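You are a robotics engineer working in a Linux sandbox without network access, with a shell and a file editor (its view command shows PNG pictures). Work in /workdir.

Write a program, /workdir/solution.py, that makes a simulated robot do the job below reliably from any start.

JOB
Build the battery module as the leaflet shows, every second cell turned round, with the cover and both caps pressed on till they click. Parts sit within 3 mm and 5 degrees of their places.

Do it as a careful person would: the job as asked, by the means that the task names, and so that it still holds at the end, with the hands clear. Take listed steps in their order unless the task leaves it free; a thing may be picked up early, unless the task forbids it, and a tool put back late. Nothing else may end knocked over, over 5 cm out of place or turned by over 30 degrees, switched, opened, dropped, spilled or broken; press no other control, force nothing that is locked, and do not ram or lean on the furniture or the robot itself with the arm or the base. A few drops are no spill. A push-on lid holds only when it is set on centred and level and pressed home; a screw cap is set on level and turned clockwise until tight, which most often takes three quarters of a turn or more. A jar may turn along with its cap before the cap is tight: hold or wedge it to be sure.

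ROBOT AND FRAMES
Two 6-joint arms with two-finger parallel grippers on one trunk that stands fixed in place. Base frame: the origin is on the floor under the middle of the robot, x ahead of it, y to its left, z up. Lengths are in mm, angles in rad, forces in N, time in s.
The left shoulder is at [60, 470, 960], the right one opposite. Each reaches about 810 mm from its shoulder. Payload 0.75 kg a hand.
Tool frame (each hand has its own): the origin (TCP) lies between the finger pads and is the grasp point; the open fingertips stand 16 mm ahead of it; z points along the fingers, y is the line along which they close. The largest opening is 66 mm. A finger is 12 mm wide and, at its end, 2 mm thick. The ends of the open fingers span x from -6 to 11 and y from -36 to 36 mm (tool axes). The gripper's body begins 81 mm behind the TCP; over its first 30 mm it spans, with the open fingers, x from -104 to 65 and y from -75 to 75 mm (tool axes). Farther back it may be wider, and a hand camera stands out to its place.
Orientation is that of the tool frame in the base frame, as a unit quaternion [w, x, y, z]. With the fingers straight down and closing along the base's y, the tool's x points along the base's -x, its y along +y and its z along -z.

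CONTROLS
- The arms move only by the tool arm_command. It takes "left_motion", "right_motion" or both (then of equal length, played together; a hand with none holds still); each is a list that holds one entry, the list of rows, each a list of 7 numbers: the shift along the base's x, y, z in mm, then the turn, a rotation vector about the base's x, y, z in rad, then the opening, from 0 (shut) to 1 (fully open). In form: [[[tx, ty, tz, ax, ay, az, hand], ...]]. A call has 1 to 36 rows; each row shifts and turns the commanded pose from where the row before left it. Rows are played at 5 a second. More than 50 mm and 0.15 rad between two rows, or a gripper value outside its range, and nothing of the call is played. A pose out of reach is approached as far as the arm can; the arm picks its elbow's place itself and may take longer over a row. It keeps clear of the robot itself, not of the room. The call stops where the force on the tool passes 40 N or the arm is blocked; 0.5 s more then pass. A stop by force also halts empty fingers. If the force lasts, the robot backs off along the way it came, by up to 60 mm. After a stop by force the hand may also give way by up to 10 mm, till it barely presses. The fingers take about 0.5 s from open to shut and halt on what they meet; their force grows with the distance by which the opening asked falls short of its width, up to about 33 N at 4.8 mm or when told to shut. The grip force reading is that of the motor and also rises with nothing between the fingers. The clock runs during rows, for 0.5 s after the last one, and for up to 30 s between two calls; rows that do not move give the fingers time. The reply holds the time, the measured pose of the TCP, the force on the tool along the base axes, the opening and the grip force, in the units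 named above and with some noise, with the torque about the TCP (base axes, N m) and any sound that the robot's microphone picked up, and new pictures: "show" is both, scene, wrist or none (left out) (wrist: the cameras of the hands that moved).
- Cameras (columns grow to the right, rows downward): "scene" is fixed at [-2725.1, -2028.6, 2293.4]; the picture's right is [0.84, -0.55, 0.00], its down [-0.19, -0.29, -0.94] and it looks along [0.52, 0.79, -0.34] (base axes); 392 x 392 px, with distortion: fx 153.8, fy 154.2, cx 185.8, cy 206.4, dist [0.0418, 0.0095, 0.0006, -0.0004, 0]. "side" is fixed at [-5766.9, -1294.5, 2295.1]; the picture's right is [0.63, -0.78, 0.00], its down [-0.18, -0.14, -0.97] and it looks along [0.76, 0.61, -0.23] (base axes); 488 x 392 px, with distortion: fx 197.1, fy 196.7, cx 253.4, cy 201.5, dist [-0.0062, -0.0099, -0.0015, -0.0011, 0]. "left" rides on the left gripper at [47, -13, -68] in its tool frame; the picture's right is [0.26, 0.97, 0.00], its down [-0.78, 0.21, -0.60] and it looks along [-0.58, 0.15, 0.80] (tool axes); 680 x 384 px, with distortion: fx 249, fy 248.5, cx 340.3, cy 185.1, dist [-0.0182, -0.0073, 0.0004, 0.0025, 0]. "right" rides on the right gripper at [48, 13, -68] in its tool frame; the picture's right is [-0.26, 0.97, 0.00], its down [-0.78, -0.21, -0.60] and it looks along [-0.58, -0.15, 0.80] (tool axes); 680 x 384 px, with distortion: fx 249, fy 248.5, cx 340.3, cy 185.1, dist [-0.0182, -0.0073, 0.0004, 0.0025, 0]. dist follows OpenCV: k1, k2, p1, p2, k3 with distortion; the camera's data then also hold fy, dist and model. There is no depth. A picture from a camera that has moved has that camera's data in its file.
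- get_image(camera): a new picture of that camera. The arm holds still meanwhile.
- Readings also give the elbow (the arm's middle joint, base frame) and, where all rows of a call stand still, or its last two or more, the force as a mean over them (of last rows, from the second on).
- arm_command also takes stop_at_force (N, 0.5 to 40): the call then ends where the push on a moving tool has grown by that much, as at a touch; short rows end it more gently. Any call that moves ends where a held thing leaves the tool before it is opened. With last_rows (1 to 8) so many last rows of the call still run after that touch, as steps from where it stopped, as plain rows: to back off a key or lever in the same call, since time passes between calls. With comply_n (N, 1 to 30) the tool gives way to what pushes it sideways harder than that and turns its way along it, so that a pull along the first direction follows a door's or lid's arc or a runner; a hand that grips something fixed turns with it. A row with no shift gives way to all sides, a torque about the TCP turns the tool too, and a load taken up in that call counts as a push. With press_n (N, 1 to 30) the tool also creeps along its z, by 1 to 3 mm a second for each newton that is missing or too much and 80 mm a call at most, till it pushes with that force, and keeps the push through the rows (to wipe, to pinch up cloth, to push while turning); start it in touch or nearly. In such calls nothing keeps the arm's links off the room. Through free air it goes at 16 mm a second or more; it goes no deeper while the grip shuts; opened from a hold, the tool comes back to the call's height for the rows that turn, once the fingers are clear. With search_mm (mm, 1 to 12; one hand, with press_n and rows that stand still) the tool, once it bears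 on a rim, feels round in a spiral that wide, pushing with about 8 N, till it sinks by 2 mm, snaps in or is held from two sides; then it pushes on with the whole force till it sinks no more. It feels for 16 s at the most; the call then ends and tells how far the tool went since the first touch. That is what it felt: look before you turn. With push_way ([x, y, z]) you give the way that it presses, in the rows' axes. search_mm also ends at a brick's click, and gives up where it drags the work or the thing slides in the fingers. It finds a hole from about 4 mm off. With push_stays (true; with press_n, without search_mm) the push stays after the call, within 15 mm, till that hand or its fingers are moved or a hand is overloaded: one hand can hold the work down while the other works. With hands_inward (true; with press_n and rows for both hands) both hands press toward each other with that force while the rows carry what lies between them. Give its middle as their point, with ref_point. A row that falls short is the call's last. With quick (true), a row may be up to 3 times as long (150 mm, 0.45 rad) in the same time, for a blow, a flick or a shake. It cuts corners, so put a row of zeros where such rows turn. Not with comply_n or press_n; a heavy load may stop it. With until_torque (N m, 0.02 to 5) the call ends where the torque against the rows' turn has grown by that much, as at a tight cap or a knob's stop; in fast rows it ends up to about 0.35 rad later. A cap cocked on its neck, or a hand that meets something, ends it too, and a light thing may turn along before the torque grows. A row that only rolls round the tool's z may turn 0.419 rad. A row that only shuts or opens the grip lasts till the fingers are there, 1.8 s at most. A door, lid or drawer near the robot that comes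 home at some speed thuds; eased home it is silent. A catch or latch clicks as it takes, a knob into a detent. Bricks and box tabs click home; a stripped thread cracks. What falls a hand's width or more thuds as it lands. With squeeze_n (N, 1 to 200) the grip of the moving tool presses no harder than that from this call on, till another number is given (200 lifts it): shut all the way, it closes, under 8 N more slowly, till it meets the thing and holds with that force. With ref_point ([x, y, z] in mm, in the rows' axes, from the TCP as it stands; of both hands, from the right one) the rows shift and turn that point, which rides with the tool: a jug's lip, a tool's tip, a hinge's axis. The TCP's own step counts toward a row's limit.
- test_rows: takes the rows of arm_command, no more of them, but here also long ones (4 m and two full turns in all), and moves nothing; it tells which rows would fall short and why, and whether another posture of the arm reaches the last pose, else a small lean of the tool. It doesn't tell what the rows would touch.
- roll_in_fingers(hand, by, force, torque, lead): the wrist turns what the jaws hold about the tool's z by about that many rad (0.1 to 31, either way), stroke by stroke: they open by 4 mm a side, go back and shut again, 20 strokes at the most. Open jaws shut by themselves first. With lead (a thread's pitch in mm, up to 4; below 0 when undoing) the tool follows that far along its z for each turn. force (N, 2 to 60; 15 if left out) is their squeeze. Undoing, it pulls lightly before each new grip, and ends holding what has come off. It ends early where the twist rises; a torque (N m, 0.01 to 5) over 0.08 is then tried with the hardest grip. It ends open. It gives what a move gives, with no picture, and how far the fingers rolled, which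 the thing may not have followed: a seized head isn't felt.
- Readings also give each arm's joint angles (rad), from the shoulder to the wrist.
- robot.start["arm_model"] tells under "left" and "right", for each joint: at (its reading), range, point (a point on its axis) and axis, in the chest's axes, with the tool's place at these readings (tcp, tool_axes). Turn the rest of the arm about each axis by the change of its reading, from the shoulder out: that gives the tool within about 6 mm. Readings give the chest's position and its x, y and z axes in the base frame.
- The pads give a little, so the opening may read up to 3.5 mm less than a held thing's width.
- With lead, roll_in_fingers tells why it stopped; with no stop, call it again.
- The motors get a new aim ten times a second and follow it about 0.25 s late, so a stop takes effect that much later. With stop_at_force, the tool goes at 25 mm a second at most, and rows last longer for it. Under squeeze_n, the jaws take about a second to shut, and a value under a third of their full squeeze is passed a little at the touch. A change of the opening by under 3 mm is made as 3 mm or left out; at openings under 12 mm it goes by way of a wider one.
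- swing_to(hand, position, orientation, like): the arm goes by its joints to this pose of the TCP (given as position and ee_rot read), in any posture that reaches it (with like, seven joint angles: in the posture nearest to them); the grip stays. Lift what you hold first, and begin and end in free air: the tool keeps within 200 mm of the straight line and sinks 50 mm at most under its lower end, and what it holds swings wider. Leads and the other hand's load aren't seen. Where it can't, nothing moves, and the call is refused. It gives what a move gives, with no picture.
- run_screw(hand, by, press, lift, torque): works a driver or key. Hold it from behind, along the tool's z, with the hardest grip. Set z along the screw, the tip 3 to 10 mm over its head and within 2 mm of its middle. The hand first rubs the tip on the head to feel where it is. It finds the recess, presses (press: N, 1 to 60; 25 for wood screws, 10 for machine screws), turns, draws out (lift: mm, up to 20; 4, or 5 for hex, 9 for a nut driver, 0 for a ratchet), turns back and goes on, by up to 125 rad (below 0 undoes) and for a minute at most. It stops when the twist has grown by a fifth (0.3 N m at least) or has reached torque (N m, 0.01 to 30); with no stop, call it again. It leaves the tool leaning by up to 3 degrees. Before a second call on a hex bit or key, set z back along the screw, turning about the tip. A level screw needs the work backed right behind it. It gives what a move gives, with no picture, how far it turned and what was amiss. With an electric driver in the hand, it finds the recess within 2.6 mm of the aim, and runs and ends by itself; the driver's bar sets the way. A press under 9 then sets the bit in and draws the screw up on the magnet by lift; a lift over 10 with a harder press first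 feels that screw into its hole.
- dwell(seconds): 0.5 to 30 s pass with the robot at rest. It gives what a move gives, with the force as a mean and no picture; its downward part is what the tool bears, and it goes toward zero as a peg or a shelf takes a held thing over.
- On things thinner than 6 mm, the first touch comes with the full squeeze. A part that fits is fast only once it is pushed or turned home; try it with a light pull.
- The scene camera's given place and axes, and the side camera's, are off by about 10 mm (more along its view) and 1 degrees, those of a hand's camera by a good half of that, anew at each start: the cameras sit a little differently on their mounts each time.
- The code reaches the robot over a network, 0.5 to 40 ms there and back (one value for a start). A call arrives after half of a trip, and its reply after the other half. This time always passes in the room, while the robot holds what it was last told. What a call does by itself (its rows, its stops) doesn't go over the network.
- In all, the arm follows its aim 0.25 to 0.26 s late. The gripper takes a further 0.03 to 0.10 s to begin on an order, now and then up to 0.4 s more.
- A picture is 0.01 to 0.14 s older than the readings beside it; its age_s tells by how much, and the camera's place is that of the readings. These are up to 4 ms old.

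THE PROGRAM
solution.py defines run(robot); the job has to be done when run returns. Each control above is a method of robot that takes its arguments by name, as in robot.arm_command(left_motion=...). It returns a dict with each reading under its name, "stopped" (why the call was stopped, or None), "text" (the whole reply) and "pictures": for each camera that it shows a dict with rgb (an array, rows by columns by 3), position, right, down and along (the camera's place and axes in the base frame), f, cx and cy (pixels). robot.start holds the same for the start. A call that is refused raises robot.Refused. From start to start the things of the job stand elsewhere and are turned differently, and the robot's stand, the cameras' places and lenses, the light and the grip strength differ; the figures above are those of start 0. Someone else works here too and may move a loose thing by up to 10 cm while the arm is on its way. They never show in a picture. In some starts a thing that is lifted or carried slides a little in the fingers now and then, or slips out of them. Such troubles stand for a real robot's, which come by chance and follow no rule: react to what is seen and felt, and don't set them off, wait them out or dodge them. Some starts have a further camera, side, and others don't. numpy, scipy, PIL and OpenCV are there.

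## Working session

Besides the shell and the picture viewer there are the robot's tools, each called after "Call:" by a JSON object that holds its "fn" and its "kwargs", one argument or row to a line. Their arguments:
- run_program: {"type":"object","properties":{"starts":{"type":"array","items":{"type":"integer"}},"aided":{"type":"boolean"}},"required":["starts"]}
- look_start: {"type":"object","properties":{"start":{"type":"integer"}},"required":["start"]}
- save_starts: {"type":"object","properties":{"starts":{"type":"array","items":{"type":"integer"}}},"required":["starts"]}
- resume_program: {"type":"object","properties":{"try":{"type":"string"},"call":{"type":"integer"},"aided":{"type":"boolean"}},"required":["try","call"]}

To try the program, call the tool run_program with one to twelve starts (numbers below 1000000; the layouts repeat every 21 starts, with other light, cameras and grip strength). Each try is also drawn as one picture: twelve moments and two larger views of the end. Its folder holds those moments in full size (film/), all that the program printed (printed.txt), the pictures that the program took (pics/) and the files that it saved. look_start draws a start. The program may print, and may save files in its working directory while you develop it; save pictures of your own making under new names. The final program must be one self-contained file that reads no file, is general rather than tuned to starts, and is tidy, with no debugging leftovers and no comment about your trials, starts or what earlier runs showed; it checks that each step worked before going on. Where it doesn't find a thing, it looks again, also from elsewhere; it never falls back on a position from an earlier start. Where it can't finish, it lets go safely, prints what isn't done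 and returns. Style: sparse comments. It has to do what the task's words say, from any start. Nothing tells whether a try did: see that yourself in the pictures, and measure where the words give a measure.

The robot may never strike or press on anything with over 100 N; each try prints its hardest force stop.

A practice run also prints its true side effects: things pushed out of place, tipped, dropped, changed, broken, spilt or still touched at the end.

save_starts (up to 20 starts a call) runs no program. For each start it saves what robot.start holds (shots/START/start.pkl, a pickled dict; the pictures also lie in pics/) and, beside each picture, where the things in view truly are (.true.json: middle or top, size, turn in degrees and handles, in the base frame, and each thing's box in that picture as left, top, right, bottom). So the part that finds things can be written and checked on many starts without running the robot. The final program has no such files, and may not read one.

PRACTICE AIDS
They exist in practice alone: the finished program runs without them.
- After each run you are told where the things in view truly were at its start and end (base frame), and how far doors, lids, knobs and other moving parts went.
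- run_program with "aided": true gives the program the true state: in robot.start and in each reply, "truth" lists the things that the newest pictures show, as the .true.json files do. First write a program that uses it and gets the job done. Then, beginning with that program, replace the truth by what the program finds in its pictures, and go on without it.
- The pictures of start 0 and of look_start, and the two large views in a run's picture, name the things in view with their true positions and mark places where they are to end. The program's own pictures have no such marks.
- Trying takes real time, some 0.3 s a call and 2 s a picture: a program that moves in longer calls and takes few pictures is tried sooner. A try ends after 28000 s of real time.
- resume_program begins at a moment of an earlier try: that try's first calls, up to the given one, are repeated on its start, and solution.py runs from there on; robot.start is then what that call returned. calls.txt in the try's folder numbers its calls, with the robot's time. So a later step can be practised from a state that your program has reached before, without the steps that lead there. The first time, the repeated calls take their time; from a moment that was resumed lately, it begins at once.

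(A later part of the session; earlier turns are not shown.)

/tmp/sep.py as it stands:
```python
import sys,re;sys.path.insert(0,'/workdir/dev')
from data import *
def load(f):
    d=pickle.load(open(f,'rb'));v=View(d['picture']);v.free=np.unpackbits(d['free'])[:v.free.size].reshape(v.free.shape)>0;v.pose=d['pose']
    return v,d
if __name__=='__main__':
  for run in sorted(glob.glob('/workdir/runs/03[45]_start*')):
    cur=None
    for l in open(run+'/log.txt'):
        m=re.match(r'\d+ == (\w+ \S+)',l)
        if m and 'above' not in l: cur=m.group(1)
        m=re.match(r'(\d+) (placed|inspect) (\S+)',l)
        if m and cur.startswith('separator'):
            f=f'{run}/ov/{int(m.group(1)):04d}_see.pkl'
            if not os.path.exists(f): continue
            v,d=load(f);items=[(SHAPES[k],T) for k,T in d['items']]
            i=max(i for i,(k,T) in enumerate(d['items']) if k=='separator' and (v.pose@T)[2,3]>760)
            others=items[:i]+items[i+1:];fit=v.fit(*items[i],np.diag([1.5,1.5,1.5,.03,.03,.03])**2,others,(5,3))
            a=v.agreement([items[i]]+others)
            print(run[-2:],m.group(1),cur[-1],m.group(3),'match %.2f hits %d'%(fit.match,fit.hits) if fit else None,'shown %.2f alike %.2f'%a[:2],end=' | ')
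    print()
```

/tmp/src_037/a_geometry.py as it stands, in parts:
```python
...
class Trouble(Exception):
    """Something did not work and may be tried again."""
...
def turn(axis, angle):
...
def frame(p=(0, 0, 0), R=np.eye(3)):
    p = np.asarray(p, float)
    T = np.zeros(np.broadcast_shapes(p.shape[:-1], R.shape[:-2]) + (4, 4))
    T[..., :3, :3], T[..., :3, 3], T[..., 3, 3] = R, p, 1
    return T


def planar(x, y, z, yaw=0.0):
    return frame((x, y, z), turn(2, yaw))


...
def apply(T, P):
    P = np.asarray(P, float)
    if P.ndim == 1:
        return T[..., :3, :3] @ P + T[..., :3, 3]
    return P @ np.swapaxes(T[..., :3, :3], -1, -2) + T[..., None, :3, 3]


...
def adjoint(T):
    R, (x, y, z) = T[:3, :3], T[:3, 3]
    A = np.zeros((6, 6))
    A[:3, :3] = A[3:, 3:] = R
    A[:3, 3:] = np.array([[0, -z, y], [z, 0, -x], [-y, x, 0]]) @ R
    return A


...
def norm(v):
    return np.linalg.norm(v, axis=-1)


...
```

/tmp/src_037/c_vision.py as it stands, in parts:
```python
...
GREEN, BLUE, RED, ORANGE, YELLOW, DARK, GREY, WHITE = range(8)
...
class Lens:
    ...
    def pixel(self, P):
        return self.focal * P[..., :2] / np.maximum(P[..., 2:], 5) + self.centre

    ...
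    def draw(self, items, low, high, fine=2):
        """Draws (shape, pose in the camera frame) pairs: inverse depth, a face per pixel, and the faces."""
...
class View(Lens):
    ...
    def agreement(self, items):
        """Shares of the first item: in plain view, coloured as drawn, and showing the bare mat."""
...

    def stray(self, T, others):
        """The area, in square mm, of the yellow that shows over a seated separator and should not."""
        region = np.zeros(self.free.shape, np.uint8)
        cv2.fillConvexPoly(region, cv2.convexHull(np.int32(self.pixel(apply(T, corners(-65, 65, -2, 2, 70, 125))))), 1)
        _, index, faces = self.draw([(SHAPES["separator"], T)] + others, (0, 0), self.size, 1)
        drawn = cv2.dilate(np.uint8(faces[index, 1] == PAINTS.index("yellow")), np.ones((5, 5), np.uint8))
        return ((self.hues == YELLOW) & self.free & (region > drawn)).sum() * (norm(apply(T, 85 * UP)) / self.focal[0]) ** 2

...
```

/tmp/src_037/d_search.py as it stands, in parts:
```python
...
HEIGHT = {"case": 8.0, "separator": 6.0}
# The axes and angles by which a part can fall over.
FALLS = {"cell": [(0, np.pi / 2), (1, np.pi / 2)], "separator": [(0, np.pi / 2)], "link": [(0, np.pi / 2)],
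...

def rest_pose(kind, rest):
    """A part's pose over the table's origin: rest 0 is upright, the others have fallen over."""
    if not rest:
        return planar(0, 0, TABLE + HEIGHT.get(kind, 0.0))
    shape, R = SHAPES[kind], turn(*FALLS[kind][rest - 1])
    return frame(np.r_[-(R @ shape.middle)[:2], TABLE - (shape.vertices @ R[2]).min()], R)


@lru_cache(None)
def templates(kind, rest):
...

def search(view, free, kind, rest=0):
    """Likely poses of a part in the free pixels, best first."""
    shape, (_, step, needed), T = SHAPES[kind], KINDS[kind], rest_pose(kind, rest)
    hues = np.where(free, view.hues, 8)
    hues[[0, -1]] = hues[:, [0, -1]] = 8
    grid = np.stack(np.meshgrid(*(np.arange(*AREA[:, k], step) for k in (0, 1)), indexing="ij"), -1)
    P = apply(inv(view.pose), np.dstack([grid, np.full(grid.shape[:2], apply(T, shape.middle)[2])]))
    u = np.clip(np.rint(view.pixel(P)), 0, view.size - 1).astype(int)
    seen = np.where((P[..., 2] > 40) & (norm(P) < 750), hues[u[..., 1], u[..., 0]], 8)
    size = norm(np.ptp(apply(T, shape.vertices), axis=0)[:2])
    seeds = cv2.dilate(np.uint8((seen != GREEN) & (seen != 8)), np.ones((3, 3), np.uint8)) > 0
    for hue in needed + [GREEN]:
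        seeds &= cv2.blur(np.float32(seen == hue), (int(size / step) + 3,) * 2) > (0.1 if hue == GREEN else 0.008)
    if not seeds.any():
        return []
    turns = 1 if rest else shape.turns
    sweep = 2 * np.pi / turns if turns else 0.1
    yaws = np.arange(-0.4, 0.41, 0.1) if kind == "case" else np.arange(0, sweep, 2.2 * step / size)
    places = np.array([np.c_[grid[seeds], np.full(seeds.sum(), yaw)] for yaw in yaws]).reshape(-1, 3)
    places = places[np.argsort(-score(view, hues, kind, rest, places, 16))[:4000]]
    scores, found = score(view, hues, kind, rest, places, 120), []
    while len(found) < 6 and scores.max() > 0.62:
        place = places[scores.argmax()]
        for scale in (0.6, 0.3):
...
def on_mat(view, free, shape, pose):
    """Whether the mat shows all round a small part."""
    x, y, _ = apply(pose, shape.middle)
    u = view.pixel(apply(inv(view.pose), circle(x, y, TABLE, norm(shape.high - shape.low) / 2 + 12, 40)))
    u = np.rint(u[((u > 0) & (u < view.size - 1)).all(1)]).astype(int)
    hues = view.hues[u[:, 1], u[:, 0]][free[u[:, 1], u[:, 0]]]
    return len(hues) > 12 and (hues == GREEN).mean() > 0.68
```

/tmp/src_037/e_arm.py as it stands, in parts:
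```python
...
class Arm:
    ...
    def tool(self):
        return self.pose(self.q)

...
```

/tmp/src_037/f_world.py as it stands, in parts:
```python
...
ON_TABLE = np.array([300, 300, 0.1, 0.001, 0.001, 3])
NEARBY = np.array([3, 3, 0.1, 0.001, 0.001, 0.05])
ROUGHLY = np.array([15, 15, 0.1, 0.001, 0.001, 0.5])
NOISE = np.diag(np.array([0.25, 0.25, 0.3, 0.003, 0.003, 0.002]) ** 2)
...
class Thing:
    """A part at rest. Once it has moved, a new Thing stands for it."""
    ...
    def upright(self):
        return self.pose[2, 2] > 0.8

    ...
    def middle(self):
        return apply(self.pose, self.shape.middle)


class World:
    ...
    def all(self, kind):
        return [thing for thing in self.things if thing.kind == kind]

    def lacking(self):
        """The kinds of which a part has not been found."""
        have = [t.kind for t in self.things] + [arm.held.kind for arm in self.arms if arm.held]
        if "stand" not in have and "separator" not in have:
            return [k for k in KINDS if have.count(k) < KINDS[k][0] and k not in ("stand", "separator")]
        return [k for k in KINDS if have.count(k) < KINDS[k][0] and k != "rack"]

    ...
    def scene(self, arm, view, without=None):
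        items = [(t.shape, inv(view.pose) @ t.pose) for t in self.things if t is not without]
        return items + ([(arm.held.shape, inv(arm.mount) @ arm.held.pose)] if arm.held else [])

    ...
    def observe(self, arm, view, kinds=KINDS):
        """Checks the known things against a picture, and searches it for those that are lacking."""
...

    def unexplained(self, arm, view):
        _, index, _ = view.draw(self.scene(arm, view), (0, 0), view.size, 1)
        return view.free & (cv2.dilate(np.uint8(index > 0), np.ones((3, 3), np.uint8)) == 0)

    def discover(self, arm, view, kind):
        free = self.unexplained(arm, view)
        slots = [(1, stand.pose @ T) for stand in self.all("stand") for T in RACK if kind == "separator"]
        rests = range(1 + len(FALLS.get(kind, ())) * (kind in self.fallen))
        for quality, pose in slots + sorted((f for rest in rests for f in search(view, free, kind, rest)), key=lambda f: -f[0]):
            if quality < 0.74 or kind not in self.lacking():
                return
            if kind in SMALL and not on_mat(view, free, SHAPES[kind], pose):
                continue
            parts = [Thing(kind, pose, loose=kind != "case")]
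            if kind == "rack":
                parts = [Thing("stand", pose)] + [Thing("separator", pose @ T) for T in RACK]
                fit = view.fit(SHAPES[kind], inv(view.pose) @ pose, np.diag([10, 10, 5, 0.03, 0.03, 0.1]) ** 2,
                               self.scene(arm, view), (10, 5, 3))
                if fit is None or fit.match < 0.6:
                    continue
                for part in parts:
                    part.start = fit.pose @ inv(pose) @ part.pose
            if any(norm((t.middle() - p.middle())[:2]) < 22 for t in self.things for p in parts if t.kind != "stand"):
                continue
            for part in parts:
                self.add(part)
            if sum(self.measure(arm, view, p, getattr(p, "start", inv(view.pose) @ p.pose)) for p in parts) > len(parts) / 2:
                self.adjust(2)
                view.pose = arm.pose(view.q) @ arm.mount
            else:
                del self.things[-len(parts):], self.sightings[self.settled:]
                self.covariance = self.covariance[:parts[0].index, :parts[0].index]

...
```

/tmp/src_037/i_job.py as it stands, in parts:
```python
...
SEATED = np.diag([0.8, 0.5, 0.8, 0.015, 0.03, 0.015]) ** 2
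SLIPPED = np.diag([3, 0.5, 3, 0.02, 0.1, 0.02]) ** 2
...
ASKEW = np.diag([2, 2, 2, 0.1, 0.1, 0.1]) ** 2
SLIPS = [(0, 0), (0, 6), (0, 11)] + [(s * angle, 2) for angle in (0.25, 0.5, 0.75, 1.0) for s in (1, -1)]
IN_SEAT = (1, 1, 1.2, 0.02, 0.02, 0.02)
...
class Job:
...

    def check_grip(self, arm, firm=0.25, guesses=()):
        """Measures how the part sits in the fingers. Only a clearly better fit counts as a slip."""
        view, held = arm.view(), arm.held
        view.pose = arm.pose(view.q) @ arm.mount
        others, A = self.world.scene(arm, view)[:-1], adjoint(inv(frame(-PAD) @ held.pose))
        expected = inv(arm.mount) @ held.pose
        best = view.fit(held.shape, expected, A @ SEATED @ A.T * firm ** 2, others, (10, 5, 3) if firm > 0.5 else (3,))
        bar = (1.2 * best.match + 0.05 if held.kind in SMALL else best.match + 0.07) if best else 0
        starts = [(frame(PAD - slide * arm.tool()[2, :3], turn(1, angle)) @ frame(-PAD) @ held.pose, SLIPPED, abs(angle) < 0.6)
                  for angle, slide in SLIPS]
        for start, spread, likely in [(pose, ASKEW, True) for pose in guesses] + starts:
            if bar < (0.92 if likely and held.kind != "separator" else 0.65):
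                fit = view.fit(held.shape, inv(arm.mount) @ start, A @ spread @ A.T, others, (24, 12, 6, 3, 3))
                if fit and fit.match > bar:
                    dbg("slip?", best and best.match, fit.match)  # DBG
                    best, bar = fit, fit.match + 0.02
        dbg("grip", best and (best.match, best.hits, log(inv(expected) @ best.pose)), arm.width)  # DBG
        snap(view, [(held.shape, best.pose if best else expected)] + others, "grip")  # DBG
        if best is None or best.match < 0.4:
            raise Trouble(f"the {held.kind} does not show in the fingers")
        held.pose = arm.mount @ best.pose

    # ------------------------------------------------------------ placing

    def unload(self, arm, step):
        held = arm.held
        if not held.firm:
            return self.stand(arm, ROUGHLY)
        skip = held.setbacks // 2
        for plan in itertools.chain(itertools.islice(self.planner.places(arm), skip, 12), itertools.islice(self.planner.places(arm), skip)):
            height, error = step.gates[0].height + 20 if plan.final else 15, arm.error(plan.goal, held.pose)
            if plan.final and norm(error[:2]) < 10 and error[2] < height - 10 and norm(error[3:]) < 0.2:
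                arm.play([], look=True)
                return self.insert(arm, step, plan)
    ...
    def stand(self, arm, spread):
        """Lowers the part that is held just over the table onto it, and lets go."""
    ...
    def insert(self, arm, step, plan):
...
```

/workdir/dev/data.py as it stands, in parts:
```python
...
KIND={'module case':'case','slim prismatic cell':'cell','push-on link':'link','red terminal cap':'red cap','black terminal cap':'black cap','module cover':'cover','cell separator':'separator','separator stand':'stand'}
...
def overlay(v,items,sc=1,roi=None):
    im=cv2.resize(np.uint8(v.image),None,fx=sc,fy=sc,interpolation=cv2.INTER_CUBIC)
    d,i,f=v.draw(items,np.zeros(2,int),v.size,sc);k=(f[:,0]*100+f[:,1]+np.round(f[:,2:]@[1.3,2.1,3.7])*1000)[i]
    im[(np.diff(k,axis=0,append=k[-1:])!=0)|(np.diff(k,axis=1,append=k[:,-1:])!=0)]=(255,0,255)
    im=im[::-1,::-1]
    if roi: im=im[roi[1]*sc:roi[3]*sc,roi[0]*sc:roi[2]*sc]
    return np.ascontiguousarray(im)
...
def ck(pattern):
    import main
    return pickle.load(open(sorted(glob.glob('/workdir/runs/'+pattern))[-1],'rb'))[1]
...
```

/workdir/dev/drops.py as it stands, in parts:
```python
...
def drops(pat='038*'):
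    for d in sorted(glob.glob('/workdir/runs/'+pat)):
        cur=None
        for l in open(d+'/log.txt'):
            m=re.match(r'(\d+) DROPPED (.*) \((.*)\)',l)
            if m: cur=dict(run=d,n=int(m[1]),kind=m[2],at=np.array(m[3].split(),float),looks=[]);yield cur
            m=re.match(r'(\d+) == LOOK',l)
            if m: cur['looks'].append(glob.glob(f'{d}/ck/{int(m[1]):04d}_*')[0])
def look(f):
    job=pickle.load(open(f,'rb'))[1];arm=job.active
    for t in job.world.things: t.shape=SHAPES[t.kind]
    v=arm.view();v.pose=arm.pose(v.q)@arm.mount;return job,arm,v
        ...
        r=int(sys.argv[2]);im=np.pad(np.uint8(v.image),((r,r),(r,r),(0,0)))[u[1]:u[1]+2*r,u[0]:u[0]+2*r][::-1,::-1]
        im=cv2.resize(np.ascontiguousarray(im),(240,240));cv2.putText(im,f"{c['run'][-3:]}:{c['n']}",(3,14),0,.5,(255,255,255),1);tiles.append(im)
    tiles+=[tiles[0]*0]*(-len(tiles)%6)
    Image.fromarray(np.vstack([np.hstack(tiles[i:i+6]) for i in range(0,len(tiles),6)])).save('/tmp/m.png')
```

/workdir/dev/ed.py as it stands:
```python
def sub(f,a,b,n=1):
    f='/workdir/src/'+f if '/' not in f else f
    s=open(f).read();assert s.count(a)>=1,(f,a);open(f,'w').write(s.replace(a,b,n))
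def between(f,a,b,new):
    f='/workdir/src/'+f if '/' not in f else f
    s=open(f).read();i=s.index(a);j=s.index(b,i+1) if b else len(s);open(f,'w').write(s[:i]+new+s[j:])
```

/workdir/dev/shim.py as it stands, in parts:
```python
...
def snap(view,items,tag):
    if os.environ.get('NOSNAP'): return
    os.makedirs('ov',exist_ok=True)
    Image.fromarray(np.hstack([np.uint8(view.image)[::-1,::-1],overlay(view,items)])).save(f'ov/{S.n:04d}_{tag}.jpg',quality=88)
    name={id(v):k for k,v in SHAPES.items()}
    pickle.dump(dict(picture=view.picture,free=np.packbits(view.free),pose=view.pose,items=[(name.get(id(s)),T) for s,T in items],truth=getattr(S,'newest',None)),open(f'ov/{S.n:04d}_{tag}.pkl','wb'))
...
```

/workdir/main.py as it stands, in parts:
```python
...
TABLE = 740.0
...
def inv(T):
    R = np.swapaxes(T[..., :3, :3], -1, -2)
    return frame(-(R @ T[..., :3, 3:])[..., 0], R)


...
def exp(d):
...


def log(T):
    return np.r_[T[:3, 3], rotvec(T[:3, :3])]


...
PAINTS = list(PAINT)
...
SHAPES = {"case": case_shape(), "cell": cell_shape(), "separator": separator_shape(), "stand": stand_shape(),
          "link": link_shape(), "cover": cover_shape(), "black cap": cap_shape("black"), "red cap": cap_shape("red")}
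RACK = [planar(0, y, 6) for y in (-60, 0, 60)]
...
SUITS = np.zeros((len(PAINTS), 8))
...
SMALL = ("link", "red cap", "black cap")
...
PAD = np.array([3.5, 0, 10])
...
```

```bash
cd /workdir; cat > /tmp/e2.py <<'E'
import sys;sys.path.insert(0,'/workdir/dev')
from ed import *
sub('c_vision.py','''    def stray(self, T, others):''','''    def misfit(self, T, others):
        """How many pixels speak against a separator at this pose."""
        _, index, faces = self.draw([(SHAPES["separator"], T)] + others, (0, 0), self.size, 1)
        shown, drawn = np.uint8(self.hues == YELLOW), np.uint8(faces[index, 1] == PAINTS.index("yellow"))
        own, near = (faces[index, 0] == 0) & self.free, np.ones((7, 7), np.uint8)
        return (own > cv2.dilate(shown, near)).sum() + (shown > cv2.dilate(drawn, near)).sum()

    def stray(self, T, others):''')
between('i_job.py','    def check_grip(','    # ------------------------------------------------------------ placing','''    def check_grip(self, arm, firm=0.25, guesses=()):
        """Measures how the part sits in the fingers. Only a clearly better fit counts as a slip."""
        view, held = arm.view(), arm.held
        view.pose = arm.pose(view.q) @ arm.mount
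        others, A = self.world.scene(arm, view)[:-1], adjoint(inv(frame(-PAD) @ held.pose))
        expected = inv(arm.mount) @ held.pose  # DBG
        poses = [frame(PAD - slide * arm.tool()[2, :3], turn(1, angle)) @ frame(-PAD) @ held.pose for angle, slide in SLIPS]

        def fit(pose, spread, reaches=(24, 12, 6, 3, 3)):
            return view.fit(held.shape, inv(arm.mount) @ pose, A @ spread @ A.T, others, reaches)

        if held.kind == "separator":  # seen edge on, its colour tells more than its edges
            k = np.argmin([view.misfit(inv(arm.mount) @ pose, others) + 100 * (slide > 0) + 200 * (angle != 0)
                           for pose, (angle, slide) in zip(poses, SLIPS)])
            held.pose, firm, guesses = poses[k], 1 if k else firm, [(poses[k], SLIPPED, 0.92)] * (SLIPS[k][0] != 0)
        else:
            guesses = [(pose, ASKEW, 0.92) for pose in guesses]
            guesses += [(pose, SLIPPED, 0.92 if abs(angle) < 0.6 else 0.65) for pose, (angle, _) in zip(poses, SLIPS)]
        best = fit(held.pose, SEATED * firm ** 2, (10, 5, 3) if firm > 0.5 else (3,))
        bar = (1.2 * best.match + 0.05 if held.kind in SMALL else best.match + 0.07) if best else 0
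        for pose, spread, limit in guesses:
            other = bar < limit and fit(pose, spread)
            if other and other.match > bar:
                dbg("slip?", best and best.match, other.match)  # DBG
                best, bar = other, other.match + 0.02
        dbg("grip", best and (best.match, best.hits, log(inv(expected) @ best.pose)), arm.width)  # DBG
        snap(view, [(held.shape, best.pose if best else expected)] + others, "grip")  # DBG
        if best and best.match > 0.4:
            held.pose = arm.mount @ best.pose
        elif held.kind != "separator":
            raise Trouble(f"the {held.kind} does not show in the fingers")

''')
sub('i_job.py','SLIPS = [(0, 0), (0, 6), (0, 11)] +','SLIPS = [(0, 0), (0, 5), (0, 8), (0, 11)] +')
E
python3 /tmp/e2.py; python3 dev/build.py; cat > /tmp/ts2.py <<'E'
import sys,re;sys.path.insert(0,'/workdir/dev');sys.path.insert(0,'/tmp')
from sep import *
import collections
C=collections.defaultdict(list)
for run in sorted(glob.glob('/workdir/runs/03[457]_start*')):
    L=open(run+'/log.txt').read();first=False
    job=ck(run.split('/')[-1]+'/ck/*')
    for l in L.split('\n'):
        if ' pick ' in l: side=l.split()[4] if l.split()[2]=='separator' else None
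        if ' width ' in l: first=True
        m=re.match(r'(\d+) grip (\S+) (\d+) \[(.*)\|(.*)\]',l)
        if not m or not side: continue
        f,first=first,False
        v,d=load(f'{run}/ov/{int(m[1]):04d}_grip.pkl')
        if d['items'][0][0]!='separator': continue
        mount=job.arms[side=='right'].mount
        p=np.array((m[4]+m[5]).split(),float);p[3:]=np.radians(p[3:]);H=mount@d['items'][0][1]@inv(exp(p));up=(v.pose@inv(mount))[2,:3]
        others=[(SHAPES[k],P) for k,P in d['items'][1:]]
        def sl(H,a,s): return frame(PAD-s*up,turn(1,a))@frame(-PAD)@H
        def pick(H): return SLIPS[np.argmin([v.misfit(inv(mount)@sl(H,a,s),others)+100*(s>0)+200*(a!=0) for a,s in SLIPS])]
        r=pick(H)
        if r!=(0,0): print(run[-2:],m[1],r,end='; ')
        elif f:
            for a,s in ((0,6),(0,10),(.25,2),(-.25,2),(.5,2)): C[a,s].append(pick(sl(H,-a,-s)))
print()
for k,v in C.items(): print(k,collections.Counter(v).most_common())
E
python3 /tmp/ts2.py
```

```text
(no output)
```

```bash
cd /workdir; sed -i "s/if ' pick ' in l: side/if l.split()[1:2]==['pick']: side/" /tmp/ts2.py; python3 /tmp/ts2.py
```

```text
44 154 (0, 5); 44 179 (0, 8); 79 208 (-1.0, 2); 95 197 (0, 8); 
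(0, 6) [((0, 0), 38), ((0, 5), 8), ((0, 8), 1), ((0, 11), 1)]
(0, 10) [((0, 8), 24), ((0, 11), 12), ((0, 0), 8), ((0, 5), 4)]
(0.25, 2) [((0, 0), 33), ((0.25, 2), 15)]
(-0.25, 2) [((-0.25, 2), 42), ((0, 0), 3), ((-0.5, 2), 2), ((0, 8), 1)]
(0.5, 2) [((0.5, 2), 43), ((0, 0), 4), ((0.25, 2), 1)]
```

```bash
cd /workdir; cat > /tmp/e3.py <<'E'
import sys;sys.path.insert(0,'/workdir/dev')
from ed import *
between('i_job.py','            k = np.argmin([view.misfit','        else:\n            guesses = [(pose, ASKEW','''            k = np.argmin([view.misfit(inv(arm.mount) @ pose, others) * (1 + 2 * abs(angle)) + 100 * (slide > 0) + 100 * (angle != 0)
                           for pose, (angle, slide) in zip(poses, SLIPS)])
            held.pose, firm = poses[k], 1 if k else firm
            guesses = [(poses[k], SLIPPED, 0.92)] if SLIPS[k][0] else [(pose, SEATED, 0.92) for pose in poses[:4]]
''')
sub('i_job.py','            if other and other.match > bar:','            if other and other.match > bar and other.hits > 30:')
# search: rests
between('d_search.py','# The axes and angles by which','AREA =','''# How a part can come to rest: turned by degrees about an axis, and so high over the table if it leans on something.
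Rest = namedtuple("Rest", "axis degrees height", defaults=[None])
UPRIGHT = Rest(0, 0)
FALLS = {"cell": [Rest(0, 90), Rest(1, 90), Rest(0, 25, 0), Rest(0, 55, 0), Rest(0, 110, 0), Rest(1, 25, 0), Rest(1, 60, 0)],
         "separator": [Rest(0, 90), Rest(0, 40, 24), Rest(0, 68, 0), Rest(0, 110, 0)], "link": [Rest(0, 90), Rest(0, 180)],
         "red cap": [Rest(1, 90), Rest(0, 180)], "black cap": [Rest(1, 90), Rest(0, 180)]}
''')
between('d_search.py','def rest_pose','@lru_cache','''def rest_pose(kind, rest):
    """A part's pose over the table's origin."""
    if rest == UPRIGHT:
        return planar(0, 0, TABLE + HEIGHT.get(kind, 0.0))
    shape, R = SHAPES[kind], turn(rest.axis, np.radians(rest.degrees))
    return frame(np.r_[-(R @ shape.middle)[:2], TABLE + (rest.height or 0) - (shape.vertices @ R[2]).min()], R)


''')
sub('d_search.py','def search(view, free, kind, rest=0):','def search(view, free, kind, rest=UPRIGHT):')
sub('d_search.py','turns = 1 if rest else shape.turns','turns = 1 if rest.degrees % 180 else shape.turns')
sub('f_world.py','''NEARBY =''','''TUMBLED = np.array([30, 30, 12, 0.3, 0.3, 0.3])
NEARBY =''')
between('f_world.py','    def unexplained','            if kind == "rack":','''    def unexplained(self, arm, view, by_colour=False):
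        """The pixels that no known thing covers, or also those where it has another colour."""
        _, index, faces = view.draw(self.scene(arm, view), (0, 0), view.size, 1)
        covered = (index > 0) & (SUITS[faces[index, 1].astype(int), view.hues] > 0.3 if by_colour else True)
        return view.free & (cv2.dilate(np.uint8(covered), np.ones((3, 3), np.uint8)) == 0)

    def tumbled(self, arm, view, kind, free):
        """Parts in any pose, each fitted both as lying on the table and as leaning, with how well they fit."""
        shape, others, found = SHAPES[kind], self.scene(arm, view), []
        for rest in [UPRIGHT] + FALLS.get(kind, []):
            for quality, pose in search(view, free, kind, rest)[:3]:
                for spread in [ON_TABLE] * (rest.height is None) + [TUMBLED] * (kind not in SMALL):
                    limits = np.linalg.inv(Thing(kind, pose, np.minimum(spread, TUMBLED / 2) + NOISE.diagonal() ** 0.5).prior)
                    fit = view.fit(shape, inv(view.pose) @ pose, limits, others, (6, 3, 3) if kind in SMALL else (24, 12, 6, 3, 3))
                    if fit is None or fit.hits < 20 or apply(view.pose @ fit.pose, shape.vertices)[:, 2].min() < TABLE - 6:
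                        continue
                    shown, alike, _ = view.agreement([(shape, fit.pose)] + others)
                    merit = fit.match * min(alike + 0.1, 1) * min(shown + 0.6, 1) - 0.06 * (spread is TUMBLED)
                    thing = Thing(kind, view.pose @ fit.pose if spread is TUMBLED else pose, spread)
                    thing.start = fit.pose
                    found.append((merit + 0.1, thing))
        return found

    def discover(self, arm, view, kind):
        free = self.unexplained(arm, view, kind in self.fallen)
        found = [(2, Thing(kind, stand.pose @ T)) for stand in self.all("stand") for T in RACK if kind == "separator"]
        if kind in self.fallen:
            found += self.tumbled(arm, view, kind, free)
        else:
            found += [(quality, Thing(kind, pose, loose=kind != "case")) for quality, pose in search(view, free, kind)]
        for quality, thing in sorted(found, key=lambda f: -f[0]):
            if quality < 0.74 or kind not in self.lacking():
                return
            parts, pose = [thing], thing.pose
            if kind in SMALL and not on_mat(view, free, SHAPES[kind], pose):
                continue
''')
sub('f_world.py','return self.pose[2, 2] > 0.8','return self.pose[2, 2] > 0.98')
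E
python3 /tmp/e3.py; python3 dev/build.py; cat > dev/t_drop.py <<'E'
import sys;sys.path.insert(0,'/workdir/dev')
from drops import *
import time
kinds=sys.argv[1].split(',');tiles=[]
for c in list(drops()):
    if c['kind'] not in kinds or not c['looks']: continue
    out=[]
    for i,f in enumerate(c['looks']):
        job,arm,v=look(f);w=job.world;k=c['kind']
        if i: w.things=[t for t in w.things if not(t.kind==k and t.loose and norm(t.pose[:2,3]-c['at'][:2])<130 and t.index>=n0)]
        else: n0=len(w.covariance)
        w.fallen={k};old=set(w.things);t0=time.time();w.observe(arm,v,[k])
        new=[t for t in w.things if t not in old and t.kind==k]
        tr=[t for t in arm.reply.get('truth',[]) if KIND.get(t['name'])==k]
        for t in new:
            m=min(tr,key=lambda u:norm(u['centre']-t.middle())) if tr else None
            out.append('%d:%.0f z%.0f'%(i,np.degrees(np.arccos(min(t.pose[2,2],1))),t.middle()[2]-TABLE)+('L' if t.prior.diagonal().max()<1e3 else '')+(' (%s %.0f)'%(m['tilt'],norm(m['centre']-t.middle())) if m else ''))
        if not new: out.append(f'{i}:-')
        if i==int(sys.argv[3]):
            u=v.pixel(apply(inv(v.pose),new[0].middle() if new and k in SMALL else np.r_[c['at'][:2],TABLE+20])).astype(int);r=int(sys.argv[2]);sc=max(120//r,1)
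            im=overlay(v,w.scene(arm,v),sc)[::-1,::-1];u=u*sc;r*=sc
            im=cv2.resize(np.ascontiguousarray(np.pad(im,((r,r),(r,r),(0,0)))[u[1]:u[1]+2*r,u[0]:u[0]+2*r][::-1,::-1]),(240,240));cv2.putText(im,f"{c['run'][-3:]}:{c['n']}",(3,14),0,.5,(255,255,255),1);tiles.append(im)
    print(c['run'][-3:],c['n'],k[:5],' | '.join(out),'%.0fs'%(time.time()-t0))
tiles+=[tiles[0]*0]*(-len(tiles)%5)
Image.fromarray(np.vstack([np.hstack(tiles[i:i+5]) for i in range(0,len(tiles),5)])).save(sys.argv[4] if len(sys.argv)>4 else '/tmp/m.png')
E
(python3 dev/t_drop.py separator 110 0 /tmp/m.png > /tmp/o1.txt 2>&1 & python3 dev/t_drop.py "red cap,black cap" 30 1 /tmp/m2.png >/tmp/o2.txt 2>&1; wait); cat /tmp/o1.txt /tmp/o2.txt
```

```text
100 116 separ 0:0 z53 | 1:0 z53 2s
100 129 separ 0:42 z66L | 1:42 z66L 3s
100 144 separ 0:95 z8L | 0:41 z66L | 1:95 z10L | 1:42 z68L 3s
101 108 separ 0:0 z53 (0 6) | 1:0 z53 (0 5) 2s
101 122 separ 0:90 z2 (90 5) | 1:90 z1 (90 13) 1s
101 135 separ 0:0 z53 (2 4) | 1:0 z53 (2 4) 2s
106 122 separ 0:41 z65L (42 2) | 1:42 z65L (42 3) 2s
106 136 separ 0:40 z66L (40 2) | 0:38 z67L (38 3) | 1:41 z64L (40 1) 2s
106 153 separ 0:90 z14L (82 6) | 0:41 z65L (42 2) | 1:90 z1 (90 2) | 1:41 z64L (42 1) 2s
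109 114 separ 0:0 z79L | 1:0 z78L 1s
109 127 separ 0:90 z2 | 0:0 z77L | 1:0 z77L | 1:89 z6L 2s
109 140 separ 0:63 z27L | 1:95 z27L 2s
112 109 separ 0:0 z53 | 1:1 z68L 1s
112 122 separ 0:0 z53 | 0:0 z78L | 1:0 z53 | 1:0 z77L 2s
112 135 separ 0:111 z19L | 1:106 z30L 2s
100 31 red c 0:90 z12 (90 2) | 1:90 z12 (90 2) 1s
100 43 black 0:180 z11 | 1:180 z11 1s
101 32 red c 0:- | 1:- 0s
101 48 black 0:180 z11 (180 5) | 1:0 z11 (180 5) 1s
106 31 red c 0:180 z11 (180 4) | 1:180 z11 (180 3) 0s
106 44 black 0:0 z11 (0 3) | 1:0 z11 (0 4) 1s
109 30 red c 0:180 z11 | 1:180 z11 1s
109 43 black 0:0 z11 | 1:0 z11 1s
112 31 red c 0:180 z11 | 1:180 z11 1s
112 45 black 0:90 z12 | 1:180 z11 1s
```

```bash
cd /workdir; wc src/*.py; ls dev
```

```text
   163    900   5729 src/a_geometry.py
   150   1130   7247 src/b_shapes.py
   278   2157  16324 src/c_vision.py
   110    888   6815 src/d_search.py
   232   1530  11982 src/e_arm.py
   261   1671  14247 src/f_world.py
   373   2984  22150 src/g_plan.py
    60    557   3688 src/h_steps.py
   561   3241  28872 src/i_job.py
  2188  15058 117054 total
__pycache__
arm0.py
ba.py
ba2.py
build.py
bundle.py
c2.py
cam13.pkl
cam15.pkl
colstat.py
crop.py
data.py
drops.py
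ed.py
edges.py
fake.py
fingerfit.py
gt.py
inject.py
kd.pkl
kin.py
lay.py
mkset.py
models.py
mont.py
obj.pkl
ov.py
par.pkl
rep.py
shapefit.py
shim.py
slips.py
sol_collect.py
sol_one.py
sol_std.py
t_drop.py
t_grip.py
t_plan.py
t_rel.py
t_survey.py
tr.py
vis.py
```

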